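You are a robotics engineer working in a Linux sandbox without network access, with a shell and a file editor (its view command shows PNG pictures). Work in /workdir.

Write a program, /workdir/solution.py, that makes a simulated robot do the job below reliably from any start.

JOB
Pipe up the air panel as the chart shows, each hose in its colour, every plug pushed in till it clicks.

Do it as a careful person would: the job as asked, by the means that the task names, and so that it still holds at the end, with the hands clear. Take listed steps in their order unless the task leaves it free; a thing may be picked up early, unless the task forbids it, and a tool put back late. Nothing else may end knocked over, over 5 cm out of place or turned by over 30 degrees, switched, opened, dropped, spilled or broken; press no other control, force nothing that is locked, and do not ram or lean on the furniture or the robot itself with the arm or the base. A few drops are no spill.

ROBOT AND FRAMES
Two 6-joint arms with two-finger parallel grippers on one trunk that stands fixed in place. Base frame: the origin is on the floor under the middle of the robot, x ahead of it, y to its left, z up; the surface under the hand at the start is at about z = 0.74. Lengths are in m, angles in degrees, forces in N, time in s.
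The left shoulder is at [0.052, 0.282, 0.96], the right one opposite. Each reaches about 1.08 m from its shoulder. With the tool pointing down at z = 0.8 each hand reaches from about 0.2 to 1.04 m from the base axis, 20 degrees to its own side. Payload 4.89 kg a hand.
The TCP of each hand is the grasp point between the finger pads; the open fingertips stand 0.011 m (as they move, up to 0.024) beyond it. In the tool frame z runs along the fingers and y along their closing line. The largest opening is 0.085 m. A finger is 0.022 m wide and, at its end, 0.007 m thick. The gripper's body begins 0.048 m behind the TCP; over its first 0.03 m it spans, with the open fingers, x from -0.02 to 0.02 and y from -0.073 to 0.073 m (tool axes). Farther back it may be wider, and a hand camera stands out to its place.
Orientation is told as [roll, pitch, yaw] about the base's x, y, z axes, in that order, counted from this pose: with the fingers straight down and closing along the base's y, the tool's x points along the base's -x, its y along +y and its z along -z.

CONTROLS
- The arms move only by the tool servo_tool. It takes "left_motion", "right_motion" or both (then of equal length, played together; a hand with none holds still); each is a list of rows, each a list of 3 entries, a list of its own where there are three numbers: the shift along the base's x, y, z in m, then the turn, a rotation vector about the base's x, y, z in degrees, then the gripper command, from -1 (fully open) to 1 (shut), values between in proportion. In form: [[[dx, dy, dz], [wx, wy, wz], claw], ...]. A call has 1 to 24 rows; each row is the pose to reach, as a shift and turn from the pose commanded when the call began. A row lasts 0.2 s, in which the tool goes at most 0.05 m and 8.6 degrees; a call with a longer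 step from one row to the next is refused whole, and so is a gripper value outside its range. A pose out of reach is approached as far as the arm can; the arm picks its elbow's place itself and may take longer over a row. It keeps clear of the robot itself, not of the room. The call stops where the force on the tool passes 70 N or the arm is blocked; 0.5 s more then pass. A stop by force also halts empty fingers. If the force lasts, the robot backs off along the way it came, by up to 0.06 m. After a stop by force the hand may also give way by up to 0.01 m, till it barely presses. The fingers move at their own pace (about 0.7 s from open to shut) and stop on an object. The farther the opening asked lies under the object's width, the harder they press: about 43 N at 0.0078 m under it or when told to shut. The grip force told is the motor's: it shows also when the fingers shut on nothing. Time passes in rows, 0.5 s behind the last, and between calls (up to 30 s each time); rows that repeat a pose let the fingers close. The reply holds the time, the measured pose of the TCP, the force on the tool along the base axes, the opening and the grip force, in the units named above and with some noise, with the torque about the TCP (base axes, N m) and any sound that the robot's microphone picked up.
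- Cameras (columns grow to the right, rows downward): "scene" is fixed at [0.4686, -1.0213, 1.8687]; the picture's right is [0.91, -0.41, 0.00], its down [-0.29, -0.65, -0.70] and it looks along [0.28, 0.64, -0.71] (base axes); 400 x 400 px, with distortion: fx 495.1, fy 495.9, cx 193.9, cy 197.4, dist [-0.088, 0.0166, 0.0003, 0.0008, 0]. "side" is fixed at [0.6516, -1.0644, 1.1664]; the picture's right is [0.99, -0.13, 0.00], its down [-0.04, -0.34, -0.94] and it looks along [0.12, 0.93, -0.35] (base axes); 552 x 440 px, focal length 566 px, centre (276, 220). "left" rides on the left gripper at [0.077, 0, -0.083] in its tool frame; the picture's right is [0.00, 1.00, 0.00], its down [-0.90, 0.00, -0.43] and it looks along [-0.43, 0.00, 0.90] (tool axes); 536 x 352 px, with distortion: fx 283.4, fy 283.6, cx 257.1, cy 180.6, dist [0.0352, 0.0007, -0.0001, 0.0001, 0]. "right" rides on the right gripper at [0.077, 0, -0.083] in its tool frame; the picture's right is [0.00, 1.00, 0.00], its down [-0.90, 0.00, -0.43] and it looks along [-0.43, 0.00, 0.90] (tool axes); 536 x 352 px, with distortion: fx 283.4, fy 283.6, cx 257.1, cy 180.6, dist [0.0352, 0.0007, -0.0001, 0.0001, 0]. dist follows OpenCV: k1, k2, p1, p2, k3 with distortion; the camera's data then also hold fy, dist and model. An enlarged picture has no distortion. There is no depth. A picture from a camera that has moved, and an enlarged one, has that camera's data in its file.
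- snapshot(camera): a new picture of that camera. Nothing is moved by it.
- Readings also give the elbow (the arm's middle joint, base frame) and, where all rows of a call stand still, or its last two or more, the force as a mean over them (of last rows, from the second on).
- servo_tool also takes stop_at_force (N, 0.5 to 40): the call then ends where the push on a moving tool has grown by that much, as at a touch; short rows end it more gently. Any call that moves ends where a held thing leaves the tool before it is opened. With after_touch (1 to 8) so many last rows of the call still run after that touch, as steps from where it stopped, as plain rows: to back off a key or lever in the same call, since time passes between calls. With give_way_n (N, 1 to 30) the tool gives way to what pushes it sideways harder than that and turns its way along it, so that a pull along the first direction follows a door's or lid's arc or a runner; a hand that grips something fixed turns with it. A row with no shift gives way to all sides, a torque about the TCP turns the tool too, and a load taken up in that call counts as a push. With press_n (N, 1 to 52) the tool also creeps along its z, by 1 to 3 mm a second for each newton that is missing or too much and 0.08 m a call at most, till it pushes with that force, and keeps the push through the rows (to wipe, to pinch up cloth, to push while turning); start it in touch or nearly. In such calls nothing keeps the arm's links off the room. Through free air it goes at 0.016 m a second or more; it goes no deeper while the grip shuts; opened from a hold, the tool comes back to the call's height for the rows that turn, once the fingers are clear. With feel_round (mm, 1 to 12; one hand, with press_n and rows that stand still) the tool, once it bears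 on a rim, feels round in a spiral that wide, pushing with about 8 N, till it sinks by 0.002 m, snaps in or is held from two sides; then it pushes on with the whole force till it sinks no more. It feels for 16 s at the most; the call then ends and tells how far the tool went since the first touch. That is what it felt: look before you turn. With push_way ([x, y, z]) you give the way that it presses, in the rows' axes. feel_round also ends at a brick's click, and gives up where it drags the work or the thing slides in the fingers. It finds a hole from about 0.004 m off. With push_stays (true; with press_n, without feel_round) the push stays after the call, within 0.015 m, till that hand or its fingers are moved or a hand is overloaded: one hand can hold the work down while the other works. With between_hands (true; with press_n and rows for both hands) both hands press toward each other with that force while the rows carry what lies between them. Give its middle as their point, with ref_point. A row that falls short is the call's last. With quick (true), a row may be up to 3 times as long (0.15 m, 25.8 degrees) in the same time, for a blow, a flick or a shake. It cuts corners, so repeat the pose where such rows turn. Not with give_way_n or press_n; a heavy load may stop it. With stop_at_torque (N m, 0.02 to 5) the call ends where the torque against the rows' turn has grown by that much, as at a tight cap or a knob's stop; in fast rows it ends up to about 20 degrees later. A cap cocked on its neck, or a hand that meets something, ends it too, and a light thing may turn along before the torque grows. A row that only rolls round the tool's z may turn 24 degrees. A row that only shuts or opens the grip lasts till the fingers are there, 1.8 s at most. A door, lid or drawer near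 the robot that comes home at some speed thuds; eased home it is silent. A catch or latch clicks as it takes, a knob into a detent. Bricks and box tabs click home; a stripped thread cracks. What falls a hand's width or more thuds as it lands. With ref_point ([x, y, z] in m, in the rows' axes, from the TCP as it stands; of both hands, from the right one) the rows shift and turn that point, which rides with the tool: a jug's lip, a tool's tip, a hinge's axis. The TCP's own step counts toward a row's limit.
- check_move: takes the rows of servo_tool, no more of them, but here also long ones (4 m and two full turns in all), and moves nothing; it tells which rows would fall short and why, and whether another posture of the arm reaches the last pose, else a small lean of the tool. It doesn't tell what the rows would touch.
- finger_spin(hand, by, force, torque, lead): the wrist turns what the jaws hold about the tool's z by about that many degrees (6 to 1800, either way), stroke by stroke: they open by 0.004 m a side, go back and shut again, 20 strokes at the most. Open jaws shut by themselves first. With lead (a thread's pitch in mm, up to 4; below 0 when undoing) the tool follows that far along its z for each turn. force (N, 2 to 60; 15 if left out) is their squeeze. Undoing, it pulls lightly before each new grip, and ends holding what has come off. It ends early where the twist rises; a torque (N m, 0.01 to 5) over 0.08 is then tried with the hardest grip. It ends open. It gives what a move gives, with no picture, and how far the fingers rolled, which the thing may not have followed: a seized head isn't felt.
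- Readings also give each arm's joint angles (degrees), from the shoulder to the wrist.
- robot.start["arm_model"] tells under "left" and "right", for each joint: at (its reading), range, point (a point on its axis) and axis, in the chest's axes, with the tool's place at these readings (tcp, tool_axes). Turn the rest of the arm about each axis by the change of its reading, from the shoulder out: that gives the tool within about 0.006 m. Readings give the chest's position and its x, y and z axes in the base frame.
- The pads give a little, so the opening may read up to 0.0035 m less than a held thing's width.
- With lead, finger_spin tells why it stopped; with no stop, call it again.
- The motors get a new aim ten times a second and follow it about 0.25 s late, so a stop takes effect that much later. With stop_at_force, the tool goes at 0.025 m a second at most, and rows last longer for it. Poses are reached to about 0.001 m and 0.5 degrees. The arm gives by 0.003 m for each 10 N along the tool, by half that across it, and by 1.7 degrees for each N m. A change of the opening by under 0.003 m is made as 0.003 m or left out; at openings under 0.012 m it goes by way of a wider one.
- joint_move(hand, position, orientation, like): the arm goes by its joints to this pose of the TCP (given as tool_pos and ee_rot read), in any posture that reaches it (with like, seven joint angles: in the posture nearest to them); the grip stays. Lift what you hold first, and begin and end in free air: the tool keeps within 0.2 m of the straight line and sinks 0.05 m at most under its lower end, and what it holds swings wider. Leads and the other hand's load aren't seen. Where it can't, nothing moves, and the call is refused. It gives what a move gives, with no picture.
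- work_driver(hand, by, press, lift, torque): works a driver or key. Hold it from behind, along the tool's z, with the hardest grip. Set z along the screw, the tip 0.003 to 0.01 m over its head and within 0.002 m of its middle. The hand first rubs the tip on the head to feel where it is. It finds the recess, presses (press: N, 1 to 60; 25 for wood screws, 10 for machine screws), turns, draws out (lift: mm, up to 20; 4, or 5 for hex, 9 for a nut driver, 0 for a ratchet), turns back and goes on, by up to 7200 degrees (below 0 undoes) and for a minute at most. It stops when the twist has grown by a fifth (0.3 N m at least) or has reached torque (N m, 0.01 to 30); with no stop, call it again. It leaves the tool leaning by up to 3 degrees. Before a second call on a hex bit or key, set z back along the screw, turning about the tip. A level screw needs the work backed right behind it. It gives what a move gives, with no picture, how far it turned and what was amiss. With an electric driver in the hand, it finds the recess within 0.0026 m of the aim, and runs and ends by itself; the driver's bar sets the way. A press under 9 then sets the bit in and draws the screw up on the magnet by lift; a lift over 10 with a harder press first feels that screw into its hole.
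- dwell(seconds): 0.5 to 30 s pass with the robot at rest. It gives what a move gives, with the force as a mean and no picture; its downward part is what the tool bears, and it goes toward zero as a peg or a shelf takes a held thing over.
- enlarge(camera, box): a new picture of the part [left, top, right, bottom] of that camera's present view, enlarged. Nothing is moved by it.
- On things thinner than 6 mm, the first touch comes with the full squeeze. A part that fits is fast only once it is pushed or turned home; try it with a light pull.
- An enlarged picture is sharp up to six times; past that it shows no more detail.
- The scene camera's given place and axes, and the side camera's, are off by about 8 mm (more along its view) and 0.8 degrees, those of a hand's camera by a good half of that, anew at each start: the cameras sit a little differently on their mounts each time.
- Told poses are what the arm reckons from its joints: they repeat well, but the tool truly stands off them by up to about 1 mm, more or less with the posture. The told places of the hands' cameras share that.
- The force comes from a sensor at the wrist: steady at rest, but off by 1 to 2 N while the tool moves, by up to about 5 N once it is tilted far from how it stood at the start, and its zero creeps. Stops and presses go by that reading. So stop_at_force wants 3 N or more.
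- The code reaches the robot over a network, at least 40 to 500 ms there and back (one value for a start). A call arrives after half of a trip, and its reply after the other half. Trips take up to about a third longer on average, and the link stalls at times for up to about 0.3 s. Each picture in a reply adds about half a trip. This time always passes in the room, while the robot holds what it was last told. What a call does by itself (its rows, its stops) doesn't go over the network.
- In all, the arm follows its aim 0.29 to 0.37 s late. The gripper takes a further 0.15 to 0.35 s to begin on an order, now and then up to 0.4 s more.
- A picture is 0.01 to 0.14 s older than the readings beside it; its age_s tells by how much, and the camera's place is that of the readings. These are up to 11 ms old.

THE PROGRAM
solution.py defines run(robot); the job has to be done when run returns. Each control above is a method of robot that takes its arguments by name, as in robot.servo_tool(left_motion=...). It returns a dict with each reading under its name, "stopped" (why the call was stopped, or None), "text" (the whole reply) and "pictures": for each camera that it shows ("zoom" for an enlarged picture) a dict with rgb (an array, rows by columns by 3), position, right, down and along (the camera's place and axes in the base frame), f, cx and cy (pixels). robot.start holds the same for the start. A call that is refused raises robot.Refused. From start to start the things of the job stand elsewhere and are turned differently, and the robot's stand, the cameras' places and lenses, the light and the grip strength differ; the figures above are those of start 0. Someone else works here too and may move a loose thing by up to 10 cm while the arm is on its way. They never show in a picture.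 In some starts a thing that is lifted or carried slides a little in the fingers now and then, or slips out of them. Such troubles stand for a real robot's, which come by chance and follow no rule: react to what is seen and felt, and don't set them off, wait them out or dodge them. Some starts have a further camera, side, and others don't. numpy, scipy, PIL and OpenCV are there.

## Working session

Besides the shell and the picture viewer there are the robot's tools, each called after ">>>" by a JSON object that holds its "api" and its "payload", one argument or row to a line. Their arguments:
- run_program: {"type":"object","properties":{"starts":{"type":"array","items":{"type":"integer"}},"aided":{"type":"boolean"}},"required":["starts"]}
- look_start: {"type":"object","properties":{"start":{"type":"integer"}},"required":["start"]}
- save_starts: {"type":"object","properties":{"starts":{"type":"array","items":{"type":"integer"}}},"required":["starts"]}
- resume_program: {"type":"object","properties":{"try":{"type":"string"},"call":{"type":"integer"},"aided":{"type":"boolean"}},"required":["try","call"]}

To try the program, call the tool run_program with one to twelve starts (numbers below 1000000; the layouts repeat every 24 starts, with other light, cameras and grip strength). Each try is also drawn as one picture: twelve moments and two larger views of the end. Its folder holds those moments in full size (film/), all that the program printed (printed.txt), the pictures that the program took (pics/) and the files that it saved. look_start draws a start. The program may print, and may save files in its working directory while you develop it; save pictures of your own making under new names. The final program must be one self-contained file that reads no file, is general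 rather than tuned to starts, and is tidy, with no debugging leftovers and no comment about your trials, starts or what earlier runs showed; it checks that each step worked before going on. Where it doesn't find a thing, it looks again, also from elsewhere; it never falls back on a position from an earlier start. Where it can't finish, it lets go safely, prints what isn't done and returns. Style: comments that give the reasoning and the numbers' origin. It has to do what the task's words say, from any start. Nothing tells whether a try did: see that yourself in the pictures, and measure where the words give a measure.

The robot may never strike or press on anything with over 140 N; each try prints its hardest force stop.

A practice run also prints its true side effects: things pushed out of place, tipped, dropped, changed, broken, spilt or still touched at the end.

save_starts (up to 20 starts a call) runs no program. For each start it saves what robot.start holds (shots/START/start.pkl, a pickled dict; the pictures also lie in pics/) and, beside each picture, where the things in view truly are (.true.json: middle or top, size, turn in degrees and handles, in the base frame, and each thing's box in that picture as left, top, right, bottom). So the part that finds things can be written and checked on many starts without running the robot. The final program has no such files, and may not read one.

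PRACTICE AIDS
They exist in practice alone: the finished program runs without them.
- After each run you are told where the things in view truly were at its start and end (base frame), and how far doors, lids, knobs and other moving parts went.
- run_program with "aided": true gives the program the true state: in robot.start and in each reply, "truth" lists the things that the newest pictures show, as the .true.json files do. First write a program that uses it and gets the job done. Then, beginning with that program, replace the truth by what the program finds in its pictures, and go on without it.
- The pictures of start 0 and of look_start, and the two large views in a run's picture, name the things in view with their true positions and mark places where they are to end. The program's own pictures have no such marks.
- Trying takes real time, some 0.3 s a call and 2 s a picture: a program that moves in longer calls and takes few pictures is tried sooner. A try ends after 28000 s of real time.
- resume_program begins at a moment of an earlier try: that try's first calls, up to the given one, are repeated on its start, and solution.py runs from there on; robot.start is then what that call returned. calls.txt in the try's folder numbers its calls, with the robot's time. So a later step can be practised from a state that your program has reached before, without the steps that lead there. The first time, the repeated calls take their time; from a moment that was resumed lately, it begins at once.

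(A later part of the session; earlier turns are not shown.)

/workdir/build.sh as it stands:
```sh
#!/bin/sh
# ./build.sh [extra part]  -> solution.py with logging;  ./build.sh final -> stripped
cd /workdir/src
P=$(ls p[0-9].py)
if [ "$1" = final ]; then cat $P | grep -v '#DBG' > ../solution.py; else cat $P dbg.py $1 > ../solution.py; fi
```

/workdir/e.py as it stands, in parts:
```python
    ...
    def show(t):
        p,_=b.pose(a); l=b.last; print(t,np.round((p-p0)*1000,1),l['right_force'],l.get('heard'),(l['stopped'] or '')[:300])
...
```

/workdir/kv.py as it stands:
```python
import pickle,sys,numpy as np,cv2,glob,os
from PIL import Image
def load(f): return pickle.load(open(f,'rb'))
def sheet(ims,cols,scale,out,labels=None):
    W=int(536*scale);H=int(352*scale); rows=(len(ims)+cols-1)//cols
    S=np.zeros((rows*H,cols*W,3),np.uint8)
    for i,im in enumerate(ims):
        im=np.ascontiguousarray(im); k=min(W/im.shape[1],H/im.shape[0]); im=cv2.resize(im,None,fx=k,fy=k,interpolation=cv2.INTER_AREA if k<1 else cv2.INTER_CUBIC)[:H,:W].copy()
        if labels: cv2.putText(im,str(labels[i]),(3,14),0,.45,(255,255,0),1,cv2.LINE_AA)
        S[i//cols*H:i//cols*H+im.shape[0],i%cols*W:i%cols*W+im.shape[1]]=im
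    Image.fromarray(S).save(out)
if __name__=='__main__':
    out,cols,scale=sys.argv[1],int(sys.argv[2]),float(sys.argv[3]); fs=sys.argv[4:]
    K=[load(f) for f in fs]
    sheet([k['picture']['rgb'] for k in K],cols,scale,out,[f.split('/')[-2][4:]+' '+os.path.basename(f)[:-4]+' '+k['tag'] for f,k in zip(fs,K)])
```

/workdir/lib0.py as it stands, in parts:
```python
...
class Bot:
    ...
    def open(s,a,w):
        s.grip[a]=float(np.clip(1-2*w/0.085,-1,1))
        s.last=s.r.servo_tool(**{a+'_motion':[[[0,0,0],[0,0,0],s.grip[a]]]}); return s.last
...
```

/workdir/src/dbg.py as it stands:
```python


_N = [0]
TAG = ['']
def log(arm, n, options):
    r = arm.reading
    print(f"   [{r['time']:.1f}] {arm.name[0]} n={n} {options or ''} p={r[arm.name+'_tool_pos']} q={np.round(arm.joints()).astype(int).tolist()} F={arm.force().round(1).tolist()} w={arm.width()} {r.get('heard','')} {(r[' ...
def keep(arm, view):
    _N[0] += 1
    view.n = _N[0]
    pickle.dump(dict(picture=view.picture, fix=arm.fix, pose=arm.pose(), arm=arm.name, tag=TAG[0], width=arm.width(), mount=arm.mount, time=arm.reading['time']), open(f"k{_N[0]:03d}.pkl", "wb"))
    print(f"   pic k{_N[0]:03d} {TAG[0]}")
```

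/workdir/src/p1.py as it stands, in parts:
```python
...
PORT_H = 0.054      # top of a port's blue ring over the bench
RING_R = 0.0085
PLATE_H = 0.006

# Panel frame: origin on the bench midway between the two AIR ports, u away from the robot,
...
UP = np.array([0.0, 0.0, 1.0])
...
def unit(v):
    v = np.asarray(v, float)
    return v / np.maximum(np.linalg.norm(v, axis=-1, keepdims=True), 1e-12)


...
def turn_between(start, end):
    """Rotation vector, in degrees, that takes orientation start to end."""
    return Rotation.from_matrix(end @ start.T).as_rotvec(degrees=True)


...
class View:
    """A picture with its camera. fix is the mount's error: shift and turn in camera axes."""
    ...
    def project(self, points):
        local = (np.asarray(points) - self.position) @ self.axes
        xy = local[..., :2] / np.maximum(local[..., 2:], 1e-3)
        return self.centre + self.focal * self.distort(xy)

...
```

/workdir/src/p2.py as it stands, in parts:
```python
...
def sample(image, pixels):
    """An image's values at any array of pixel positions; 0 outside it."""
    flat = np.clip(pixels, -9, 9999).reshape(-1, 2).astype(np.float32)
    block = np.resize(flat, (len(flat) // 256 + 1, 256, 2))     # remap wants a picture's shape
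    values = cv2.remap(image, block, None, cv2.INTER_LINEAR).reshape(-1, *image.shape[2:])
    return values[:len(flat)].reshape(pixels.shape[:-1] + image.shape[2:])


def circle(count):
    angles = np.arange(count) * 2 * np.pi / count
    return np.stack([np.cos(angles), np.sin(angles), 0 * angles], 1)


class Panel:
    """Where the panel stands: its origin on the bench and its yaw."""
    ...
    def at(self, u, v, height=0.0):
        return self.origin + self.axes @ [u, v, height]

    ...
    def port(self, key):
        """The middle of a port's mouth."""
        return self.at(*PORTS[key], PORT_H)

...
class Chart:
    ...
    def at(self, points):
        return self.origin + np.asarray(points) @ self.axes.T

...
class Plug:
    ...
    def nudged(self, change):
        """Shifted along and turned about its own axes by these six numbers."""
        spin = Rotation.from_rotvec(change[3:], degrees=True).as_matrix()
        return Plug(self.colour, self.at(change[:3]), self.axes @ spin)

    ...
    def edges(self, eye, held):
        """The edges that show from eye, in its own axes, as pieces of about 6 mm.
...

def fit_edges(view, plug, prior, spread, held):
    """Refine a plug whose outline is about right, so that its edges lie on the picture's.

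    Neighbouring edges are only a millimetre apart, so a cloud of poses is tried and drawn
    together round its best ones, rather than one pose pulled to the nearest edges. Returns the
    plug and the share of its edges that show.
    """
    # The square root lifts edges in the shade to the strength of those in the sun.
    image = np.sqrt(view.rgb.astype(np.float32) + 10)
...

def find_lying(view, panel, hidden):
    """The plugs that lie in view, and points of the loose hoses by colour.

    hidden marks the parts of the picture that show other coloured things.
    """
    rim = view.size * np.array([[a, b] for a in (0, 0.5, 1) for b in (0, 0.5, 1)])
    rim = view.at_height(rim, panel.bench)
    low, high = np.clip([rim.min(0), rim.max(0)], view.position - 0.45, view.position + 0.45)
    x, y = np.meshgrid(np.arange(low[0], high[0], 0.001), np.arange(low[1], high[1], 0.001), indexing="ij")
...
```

View /workdir/runs/008_start0/film.png

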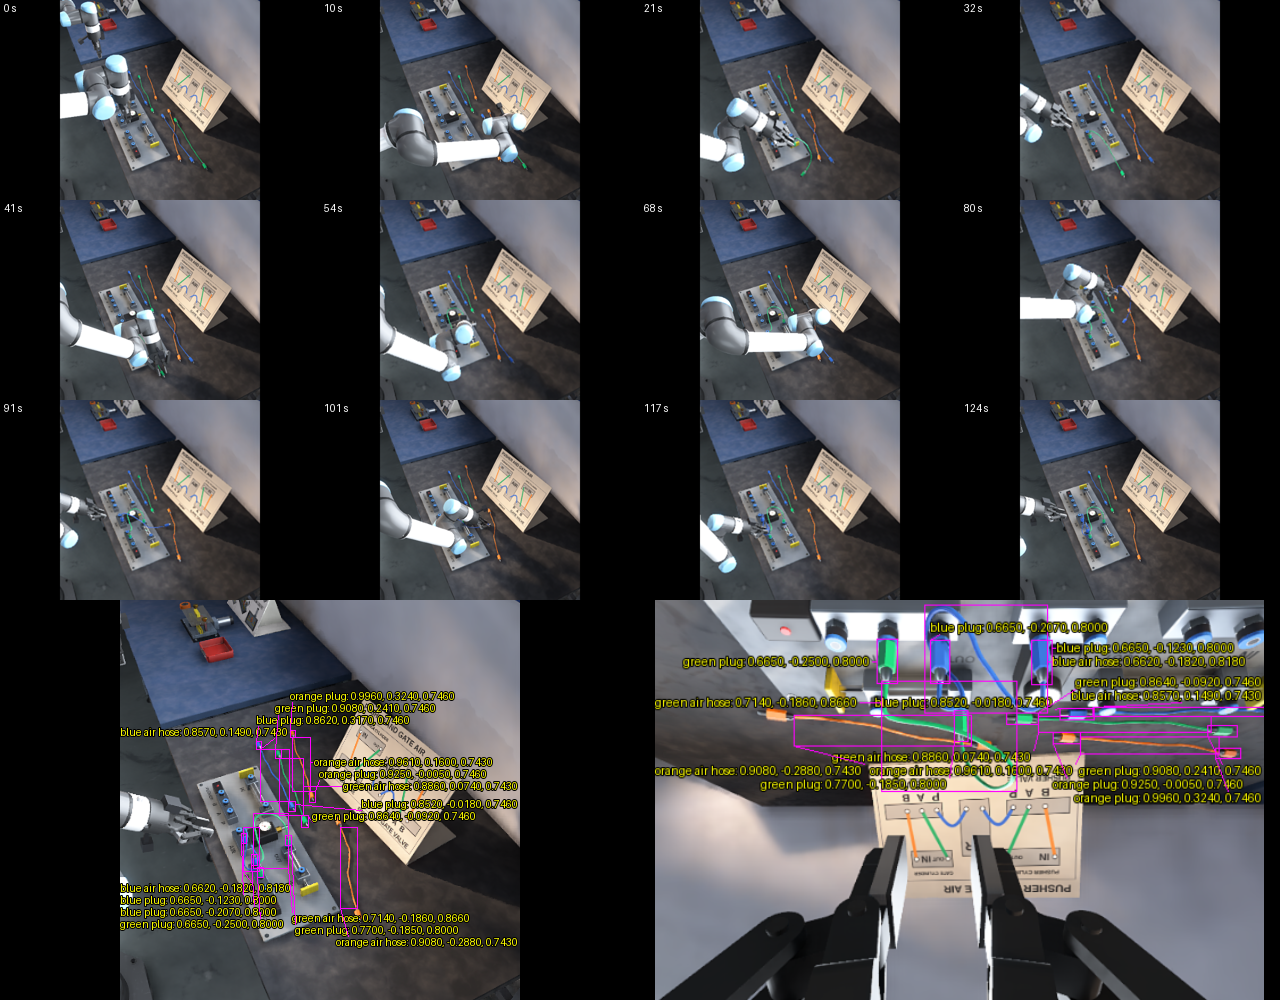

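```bash
cd /workdir; df -h . | tail -1; du -sh runs/010_start1 runs/010_start1/pics; python3 - <<'E'
s=open('src/p2.py').read()
a=s.index('def fit_edges('); b=s.index('def find_lying(')
s=s[:a]+'''def match_edges(view, pieces, placed, mean, cover, spread):
    """The numbers that lay a model's edges on the picture's, and the share of them that show.

    pieces are straight edges; placed(points, tries) puts the model's points into the room, once
    for each row of numbers. The search starts from a normal cloud (mean, cover) and holds the
    numbers to about spread from 0. Neighbouring edges are only a millimetre apart, so the cloud
    is drawn together round its best rows, rather than one guess pulled to the nearest edges.
    """
    # The square root lifts edges in the shade to the strength of those in the sun.
    image = np.sqrt(view.rgb.astype(np.float32) + 10)
    spots = (pieces[:, :1] + np.linspace(0, 1, 7)[:, None] * (pieces[:, 1:] - pieces[:, :1])).reshape(-1, 3)
    first = placed(spots, mean[None])[0]
    scale = np.mean(view.scale(first))
    drawn = view.project(first).reshape(len(pieces), 7, 2)
    across = unit(drawn[:, -1] - drawn[:, 0]) @ [[0, 1], [-1, 0]]

    def strength(slopes, tries, aside=0.0):
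        pixels = view.project(placed(spots, tries)).reshape(len(tries), *drawn.shape) + aside * across[:, None]
        rise = sum(sample(slope, pixels).mean(2) * across[:, [k]] for k, slope in enumerate(slopes))
        return np.linalg.norm(rise, axis=2) * max(1, 0.00013 * scale)

    dice = np.random.default_rng(0)
    for blur in np.geomspace(0.00025, 0.00009, 20):
        slopes = np.gradient(cv2.GaussianBlur(image, (0, 0), max(0.7, blur * scale)), axis=(1, 0))
        tries = dice.multivariate_normal(mean, cover, 700, method="eigh")
        score = 4 * np.log1p(strength(slopes, tries) / 0.06).sum(1) - 0.5 * np.sum((tries / spread) ** 2, axis=1)
        steps = tries[np.argsort(-score)[:40]] - mean
        mean, cover = mean + steps.mean(0), 0.15 * cover + 0.85 * steps.T @ steps / len(steps)
    beside = max(2.5, 0.0004 * scale)
    before, on, after = (strength(slopes, mean[None], d)[0] for d in (-beside, 0, beside))
    return mean, np.mean(on > 0.02 + 1.1 * np.maximum(before, after))


def fit_edges(view, plug, prior, spread, held):
    """Refine a plug whose outline is about right; also returns the share of its edges that show."""
    def placed(points, tries):
        spin = Rotation.from_rotvec(tries[:, 3:], degrees=True).as_matrix()
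        return prior.at(points @ spin.transpose(0, 2, 1) + tries[:, None, :3])

    mean = np.concatenate([plug.centre - prior.centre, turn_between(prior.axes, plug.axes)]).reshape(2, 3) @ prior.axes
    # The outline leaves the distance, the roll and the pitch open, and fixes the rest well.
    sight = np.concatenate([unit(plug.centre - view.position) @ prior.axes, np.zeros(3)])
    cover = np.diag([0.0005, 0.0005, 0.0005, 5, 5, 1.5]) ** 2 + np.outer(sight, sight) * 0.002**2
    change, share = match_edges(view, plug.edges(view.position, held), placed, mean.ravel(), cover, np.array(spread))
    return prior.nudged(change), share


def fit_ring(view, guess):
    """The middle of a port's mouth from close by, and the share of the ring's edges that show.

    The ring's size in the picture gives its distance, as the plug's gives the plug's, so what
    error is left in the camera's place is the same for both and drops out.
    """
    toward = unit((view.position - guess) * [1, 1, 0])
    rim = circle(16) @ np.stack([toward, np.cross(UP, toward), UP]) * RING_R / np.cos(np.pi / 16) ** 0.67
    top = np.stack([rim, np.roll(rim, -1, 0)], 1)
    near = top[top.mean(1) @ toward > 0.3 * RING_R]
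    flanks = [sign * RING_R * np.cross(UP, toward) - np.outer(span, UP)
              for sign in (1, -1) for span in ((0.0003, RING_H / 2), (RING_H / 2, RING_H - 0.0003))]
    pieces = np.concatenate([top, near - UP * RING_H, flanks])
    shift, share = match_edges(view, pieces, lambda points, tries: guess + points + tries[:, None],
                               np.zeros(3), np.eye(3) * 0.0012**2, np.full(3, 0.0012))
    return guess + shift, share


'''+s[b:]
open('src/p2.py','w').write(s)
s=open('src/p1.py').read()
s=s.replace("RING_R = 0.0085\n","RING_R = 0.0085\nRING_H = 0.003\n")
open('src/p1.py','w').write(s)
E
./build.sh; cat > t9.py <<'E'
from solution import *
from kv import *
import solution
np.set_printoptions(precision=2,suppress=True,linewidth=200)
fix=np.array([.0029,.0044,-.0034,.0044,.0063,.0018]); P=Panel([.665,-.0995,.74],0); ims=[]
for f,key in [('008_start0/ga2','A'),('008_start0/gb2','OUT'),('008_start0/ba2','AIR'),('008_start0/bb2','P'),('006_start0/b3','OUT')]:
    v=View(load(f'runs/{f}.pkl'),fix); g=P.port((-1,key))
    for H in (.0025,.003,.0035,.004):
        solution.RING_H=H; m,q=fit_ring(v,g); print(f,H,(m-g)*1000,q)
    solution.RING_H=.003; m,q=fit_ring(v,g); k=4
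    im=cv2.resize(v.rgb,None,fx=k,fy=k,interpolation=cv2.INTER_CUBIC)
    for h in (0,.003):
        for p in v.project(m+RING_R*circle(32)-UP*h): cv2.circle(im,tuple(((p+.5)*k).astype(int)),1,(255,0,0),-1)
    c=(v.project(m)*k).astype(int); ims.append(im[:300,c[0]-228:c[0]+228])
sheet(ims,3,1,'tmp/m.png')
E
python3 t9.py; python3 t6.py 2>&1 | sed 's/.* q / q /' | cut -c1-8 | tr '\n' ' '; python3 t9.py >/dev/null
```

```text
/dev/vda        252G  1.7G   80G   3% /
17M	runs/010_start1
008_start0/ga2 0.0025 [-1.09  0.82 -0.02] 0.5384615384615384
008_start0/ga2 0.003 [ 0.45 -0.03 -0.55] 0.8846153846153846
008_start0/ga2 0.0035 [ 2.3  -1.17 -1.29] 0.8846153846153846
008_start0/ga2 0.004 [ 3.93 -2.2  -1.95] 0.5769230769230769
008_start0/gb2 0.0025 [-1.51 -1.78  0.25] 0.6153846153846154
008_start0/gb2 0.003 [-1.07 -0.8   0.02] 0.8846153846153846
008_start0/gb2 0.0035 [ 0.17  2.36 -0.67] 0.6923076923076923
008_start0/gb2 0.004 [ 0.94  4.17 -1.17] 0.5769230769230769
008_start0/ba2 0.0025 [-0.91  0.6  -0.2 ] 0.5
008_start0/ba2 0.003 [ 0.73  0.56 -0.61] 0.6923076923076923
008_start0/ba2 0.0035 [ 4.05  0.25 -1.8 ] 0.8076923076923077
008_start0/ba2 0.004 [ 5.4   0.23 -2.22] 0.6153846153846154
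008_start0/bb2 0.0025 [-1.96  0.21  0.2 ] 0.38461538461538464
008_start0/bb2 0.003 [-0.07  0.24 -0.26] 0.7307692307692307
008_start0/bb2 0.0035 [ 3.67  0.3  -1.29] 0.7692307692307693
008_start0/bb2 0.004 [ 4.45  0.22 -1.47] 0.46153846153846156
006_start0/b3 0.0025 [-1.84 -0.98  0.49] 0.7307692307692307
006_start0/b3 0.003 [-1.06 -0.31  0.08] 0.8076923076923077
006_start0/b3 0.0035 [ 0.83  1.37 -0.95] 0.7307692307692307
006_start0/b3 0.004 [ 2.46  2.79 -1.93] 0.6153846153846154
 q 0.9 d  q 0.7 d  q 0.9 d  q 0.9 d  q 0.85   q 0.95   q 0.85   q 0.9 d  q 0.8 d  q 0.95   q 0.8 d  q 0.75   q 0.9 d 
```

View /workdir/tmp/m.png

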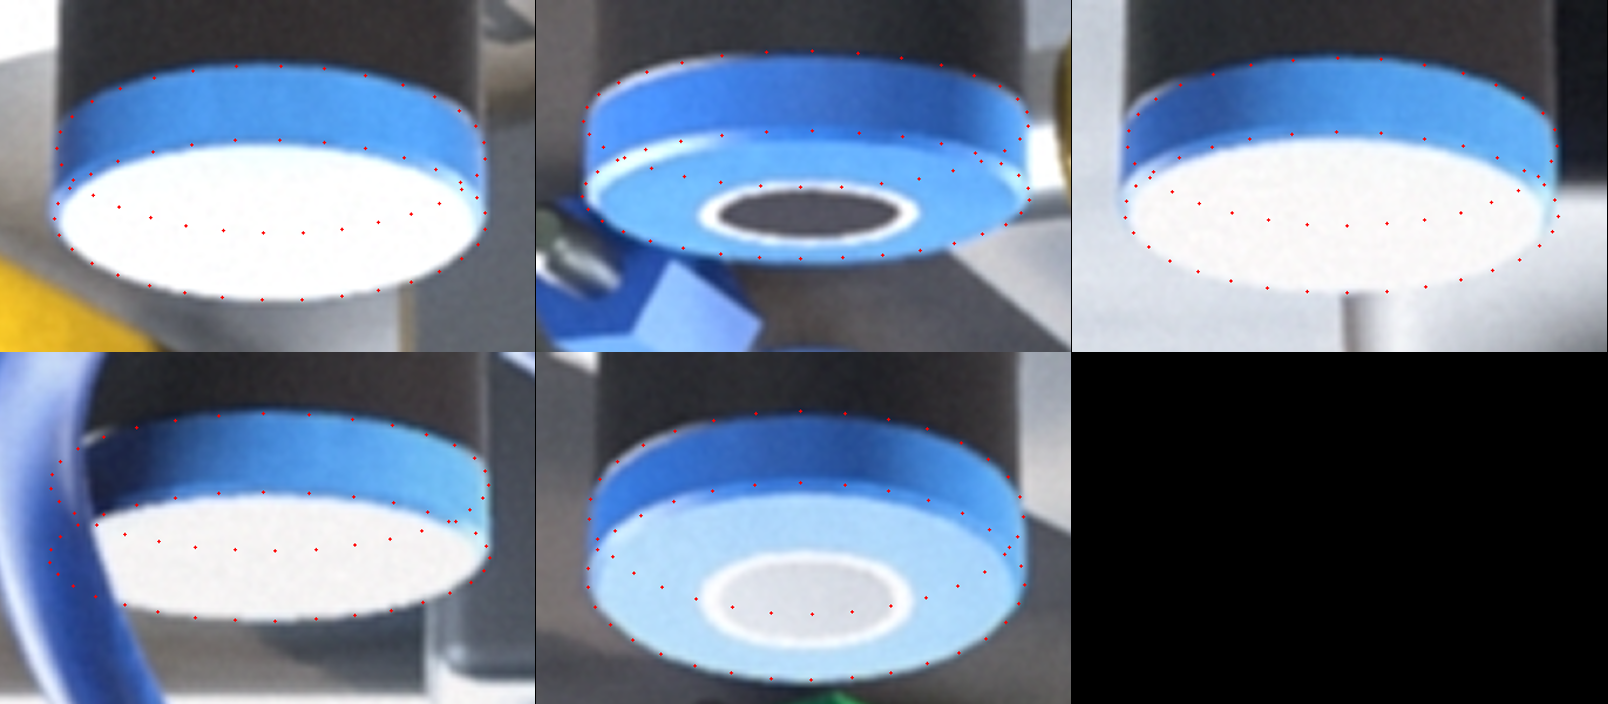

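```bash
cd /workdir; ls; cat build.sh; cat src/p1.py
```

```text
build.sh
e.py
kv.py
lib0.py
mont.py
pics
runs
shots
solution.py
src
start0
t1.py
t2.py
t3.py
t4.py
t5.py
t6.py
t7.py
t8.py
t9.py
tmp
truth.py
#!/bin/sh
# ./build.sh [extra part]  -> solution.py with logging;  ./build.sh final -> stripped
cd /workdir/src
P=$(ls p[0-9].py)
if [ "$1" = final ]; then cat $P | grep -v '#DBG' > ../solution.py; else cat $P dbg.py $1 > ../solution.py; fi
"""Pipe up the air panel as its chart shows.

Each arm serves the half of the panel on its own side. A plug is taken from the bench with the
hand slanted along it, so that a quarter turn stands it stem down with the hose clear of the
palm. While the first plug of a hose goes to its port, the other end is trailed out beside the
panel, where it can be taken in the same way. Everything is found with the hand cameras, which
are first calibrated on the panel's own ports.

Lengths are in m, angles in degrees, forces in N, all in the base frame unless said otherwise.
"""
import itertools

import cv2
import numpy as np
from scipy.optimize import least_squares
from scipy.spatial.transform import Rotation
import pickle  #DBG

# ---------------------------------------------------------------------------------------------
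# The parts, as measured from enlarged pictures
# ---------------------------------------------------------------------------------------------

BENCH_Z = 0.74      # given with the job; only a first guess, the ports give the true height
PORT_H = 0.054      # top of a port's blue ring over the bench
RING_R = 0.0085
RING_H = 0.003
PLATE_H = 0.006

# Panel frame: origin on the bench midway between the two AIR ports, u away from the robot,
# v to its left. Side +1 is the pusher half (left), -1 the gate half (right).
PORTS = {(side, name): (u, side * v) for side in (1, -1) for name, u, v in (
    ("AIR", 0, 0.023), ("P", 0, 0.107), ("A", 0, 0.150), ("B", 0, 0.193),
    ("OUT", 0.105, 0.085), ("IN", 0.105, 0.220 if side > 0 else 0.180))}
PLATE = (-0.055, 0.155, -0.31, 0.31)
# What stands on the plate, as boxes: u from, u to, v from, v to, height over the bench.
BRIGHT_FIXTURES = [
    (0.100, 0.141, -0.008, 0.008, 0.032),       # brass inlet
    (0.079, 0.131, 0.260, 0.272, 0.040),        # yellow plates on the cylinders' rods
    (0.079, 0.131, -0.232, -0.220, 0.040),
]
FIXTURES = BRIGHT_FIXTURES + [
    PLATE + (PLATE_H,),
    (-0.020, 0.020, -0.042, 0.042, 0.036),      # AIR block
    (0.020, 0.100, -0.022, 0.022, 0.046),       # regulator
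    (0.052, 0.088, -0.018, 0.018, 0.058),       # its gauge
    (-0.015, 0.015, 0.090, 0.258, 0.042),       # valves with their coils and buttons
    (-0.015, 0.015, -0.258, -0.090, 0.042),
    (0.090, 0.120, 0.072, 0.262, 0.036),        # cylinders with their rods
    (0.090, 0.120, -0.222, -0.072, 0.036),
]

# A plug is a hexagonal body with a steel stem in front and a ferrule for the hose behind.
# Its "centre" is the body's, its "axis" points to the stem's tip.
BODY_HALF = 0.012
BODY_R = 0.0075     # to a corner
BODY_FLAT = 0.0065  # to a flat
CHAMFER = 0.001      # round its back end
STEM_R = 0.0025
FERRULE_R = 0.0045
TIP = 0.024         # centre to the stem's tip
TAIL = 0.022        # centre to where the hose leaves the ferrule
HOSE_LEN = 0.285
HOSE_R = 0.002

# Hue ranges of the three plastics. The ports' rings are a paler blue within the same range.
HUES = {"blue": (198, 248), "green": (118, 172), "orange": (8, 38)}

UP = np.array([0.0, 0.0, 1.0])


class Setback(Exception):
    """A step did not work out; the state has to be looked at again before going on."""


# ---------------------------------------------------------------------------------------------
# Geometry
# ---------------------------------------------------------------------------------------------

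def unit(v):
    v = np.asarray(v, float)
    return v / np.maximum(np.linalg.norm(v, axis=-1, keepdims=True), 1e-12)


def dist(a, b):
    return np.linalg.norm(np.asarray(a) - np.asarray(b), axis=-1)


def turn(axis, angle):
    return Rotation.from_rotvec(unit(axis) * np.radians(angle)).as_matrix()


def turn_between(start, end):
    """Rotation vector, in degrees, that takes orientation start to end."""
    return Rotation.from_matrix(end @ start.T).as_rotvec(degrees=True)


def angle_between(a, b):
    return np.degrees(np.arccos(np.clip(unit(a) @ unit(b), -1, 1)))


def level(azimuth):
    """The level unit vector at this angle from the base's x."""
    return np.array([np.cos(np.radians(azimuth)), np.sin(np.radians(azimuth)), 0.0])


def azimuth_of(v):
    return np.degrees(np.arctan2(v[1], v[0]))


def frame(z, x):
    """Orientation with this z axis and its x axis as near to x as can be."""
    z = unit(z)
    x = unit(x - z * (x @ z))
    return np.stack([x, np.cross(z, x), z], 1)


def slanted(azimuth, tilt):
    """Tool leaning by tilt from straight down toward azimuth, its closing line level.

    With a positive tilt the camera hangs under the hand, with a negative one it rides on top.
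    """
    c, s = np.cos(np.radians(tilt)), np.sin(np.radians(tilt))
    return frame(level(azimuth) * s - UP * c, -level(azimuth) * c - UP * s)


def blend(start, end, t):
    """The pose at fraction t of the straight way between two poses (position, orientation)."""
    part = Rotation.from_rotvec(turn_between(start[1], end[1]) * t, degrees=True).as_matrix()
    return start[0] + (end[0] - start[0]) * t, part @ start[1]


class Linkage:
    """Kinematics of one arm, sized from the robot's own arm model.

    The left arm mirrors the right one, so both are worked out as a right arm. The wrist is kept
    in the posture that it starts in, which is the one that reaches farthest.
    """

    def __init__(self, start, name):
        model = start["arm_model"][name]
        used = [0, 1, 3, 4, 5, 6]   # the model's third joint is a dummy
        self.mirror = np.diag([1.0, -1.0 if name == "left" else 1.0, 1.0])
        point = np.array(model["point"])[used] @ self.mirror
        axis = np.array(model["axis"])[used] @ self.mirror
        across = axis[1] * np.sign(axis[1, 1])

        def span(a, b):
            return np.linalg.norm((b - a) - across * ((b - a) @ across))

        self.base = point[0] + np.array(start["chest position"]) @ self.mirror
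        self.upper, self.fore = span(point[0], point[2]), span(point[2], point[3])
        self.offset = (point[4] - point[0]) @ across
        self.knuckle = abs((point[5] - point[4]) @ axis[4])
        self.hand = abs((np.array(model["tcp"]) @ self.mirror - point[4]) @ axis[5])
        self.low, self.high = np.array(model["range"])[used].T
        self.foot = self.base @ self.mirror

    def forward(self, joints):
        """For rows of joint angles: TCPs, orientations, and points along forearm and wrist."""
        q = np.radians(np.atleast_2d(joints)).T[:, :, None]
        out = np.cos(q[0]) * [1, 0, 0] + np.sin(q[0]) * [0, 1, 0]
        side = np.cross(UP, out)
        elbow = self.base + self.upper * (np.sin(q[1]) * out + np.cos(q[1]) * UP)
        wrist = elbow + self.fore * (np.sin(q[1] + q[2]) * out + np.cos(q[1] + q[2]) * UP)
        dip = q[1] + q[2] - q[3]
        link = np.cos(dip) * out - np.sin(dip) * UP
        z = side * np.cos(q[4]) - (np.sin(dip) * out + np.cos(dip) * UP) * np.sin(q[4])
        x = -link * np.cos(q[5]) - np.cross(z, link) * np.sin(q[5])
        bend = wrist + self.offset * side
        tcp = bend + self.knuckle * link + self.hand * z
        limb = [elbow + (wrist - elbow) * t for t in (0.4, 0.6, 0.8)]
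        limb += [wrist - 0.02 * side, (wrist + bend) / 2, bend - 0.02 * link, bend + 0.04 * link]
        axes = np.stack([x, np.cross(z, x), z], 2)
        return tcp @ self.mirror, self.mirror @ axes @ self.mirror, np.stack(limb, 1) @ self.mirror

    def inverse(self, pose, spare=0.0):
        """Joint angles for a pose, or None. spare keeps that many degrees more off the limits."""
        p, axes = self.mirror @ pose[0], self.mirror @ pose[1] @ self.mirror
        x, z = axes[:, 0], axes[:, 2]
        w = p - self.hand * z - self.base
        radius = np.hypot(w[0], w[1])
        if radius < 2 * self.offset:
            return None
        swing = np.arctan2(w[1], w[0]) - np.arcsin(self.offset / radius)
        out = np.array([np.cos(swing), np.sin(swing), 0.0])
        side = np.array([-out[1], out[0], 0.0])
        if abs(z @ side) > 0.95:    # near where two wrist axes line up and the joints race
            return None
        dip = np.arctan2(-z @ out, -z[2])
        link = np.cos(dip) * out - np.sin(dip) * UP
        w = w - self.knuckle * link
        ahead, high = w @ out, w[2]
        cos = (ahead**2 + high**2 - self.upper**2 - self.fore**2) / (2 * self.upper * self.fore)
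        if abs(cos) > 1:
            return None
        elbow = np.arccos(cos)
        lift = np.arctan2(ahead, high) - np.arctan2(self.fore * np.sin(elbow),
                                                    self.upper + self.fore * cos)
        q = np.degrees([swing, lift, elbow, lift + elbow - dip, np.arccos(z @ side),
                        np.arctan2(-x @ np.cross(z, link), -x @ link)])
        # A nearly straight elbow leaves no reach for corrections, so it gets the widest berth.
        margin = np.array([2, 2, 6, 2, 2, 2]) + spare * np.array([1, 1, 2, 1, 1, 1])
        return q if np.all(q > self.low + margin) and np.all(q < self.high - 2 - spare) else None


class View:
    """A picture with its camera. fix is the mount's error: shift and turn in camera axes."""

    def __init__(self, picture, fix=None):
        self.picture = picture
        self.rgb = np.asarray(picture["rgb"])
        self.position = np.array(picture["position"], float)
        self.axes = frame(unit(picture["along"]), np.array(picture["right"], float))
        if fix is not None:
            self.position = self.position + self.axes @ fix[:3]
            self.axes = self.axes @ Rotation.from_rotvec(fix[3:]).as_matrix()
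        self.focal = np.array([picture["f"], picture.get("fy", picture["f"])], float)
        # The camera's data count from the picture's corner, array indices from a pixel's middle.
        self.centre = np.array([picture["cx"], picture["cy"]], float) - 0.5
        self.lens = np.array(picture.get("dist", np.zeros(5)), float)
        self.size = np.array(self.rgb.shape[1::-1])
        self.tints = {}

    def distort(self, xy):
        k1, k2, p1, p2, k3 = self.lens
        x, y = xy[..., 0], xy[..., 1]
        r = np.minimum(x * x + y * y, 2.0)  # the lens model only holds within the picture
        gain = 1 + r * (k1 + r * (k2 + r * k3))
        return np.stack([x * gain + 2 * p1 * x * y + p2 * (r + 2 * x * x),
                         y * gain + p1 * (r + 2 * y * y) + 2 * p2 * x * y], -1)

    def project(self, points):
        local = (np.asarray(points) - self.position) @ self.axes
        xy = local[..., :2] / np.maximum(local[..., 2:], 1e-3)
        return self.centre + self.focal * self.distort(xy)

    def ray(self, pixels):
        seen = (np.asarray(pixels, float) - self.centre) / self.focal
        xy = seen
        for _ in range(8):
            xy = xy + seen - self.distort(xy)
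        return unit(xy @ self.axes[:, :2].T + self.axes[:, 2])

    def at_height(self, pixels, z):
        """Where the pixels' rays meet the level z; far away for rays that do not point down."""
        ray = self.ray(pixels)
        return self.position + ray * ((z - self.position[2]) / np.minimum(ray[..., 2:], -0.02))

    def scale(self, points):
        """Pixels per metre at these points."""
        return self.focal[0] / np.maximum((np.asarray(points) - self.position) @ self.axes[:, 2], 1e-3)

    def shows(self, points, border=2):
        pixels = self.project(points)
        return np.all((pixels > border) & (pixels < self.size - 1 - border), axis=-1)

    def tint(self, colour):
        """Per pixel, how strongly it has this colour: 0 for grey or another hue, about 0.7 for
        the plastic, in sun or shade alike."""
        if colour not in self.tints:
            rgb = cv2.GaussianBlur(self.rgb.astype(np.float32), (0, 0), 0.7)
            hue = cv2.cvtColor(rgb, cv2.COLOR_RGB2HSV)[..., 0]
            top = rgb.max(2)
            low, high = HUES[colour]
            gate = np.clip(np.minimum(hue - low, high - hue) / 6 + 0.5, 0, 1)
            self.tints[colour] = gate * (top - rgb.min(2)) / (top + 18)  # 18 mutes dark grain
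        return self.tints[colour]

    def blueness(self):
        return cv2.GaussianBlur(self.rgb[..., 2].astype(np.float32) - self.rgb[..., 0], (0, 0), 0.7)

    def mask(self, colour):
        # Grey things under a colour cast stay below 0.25, plastic in glare above 0.4.
        return (self.tint(colour) > 0.34).astype(np.uint8)
```

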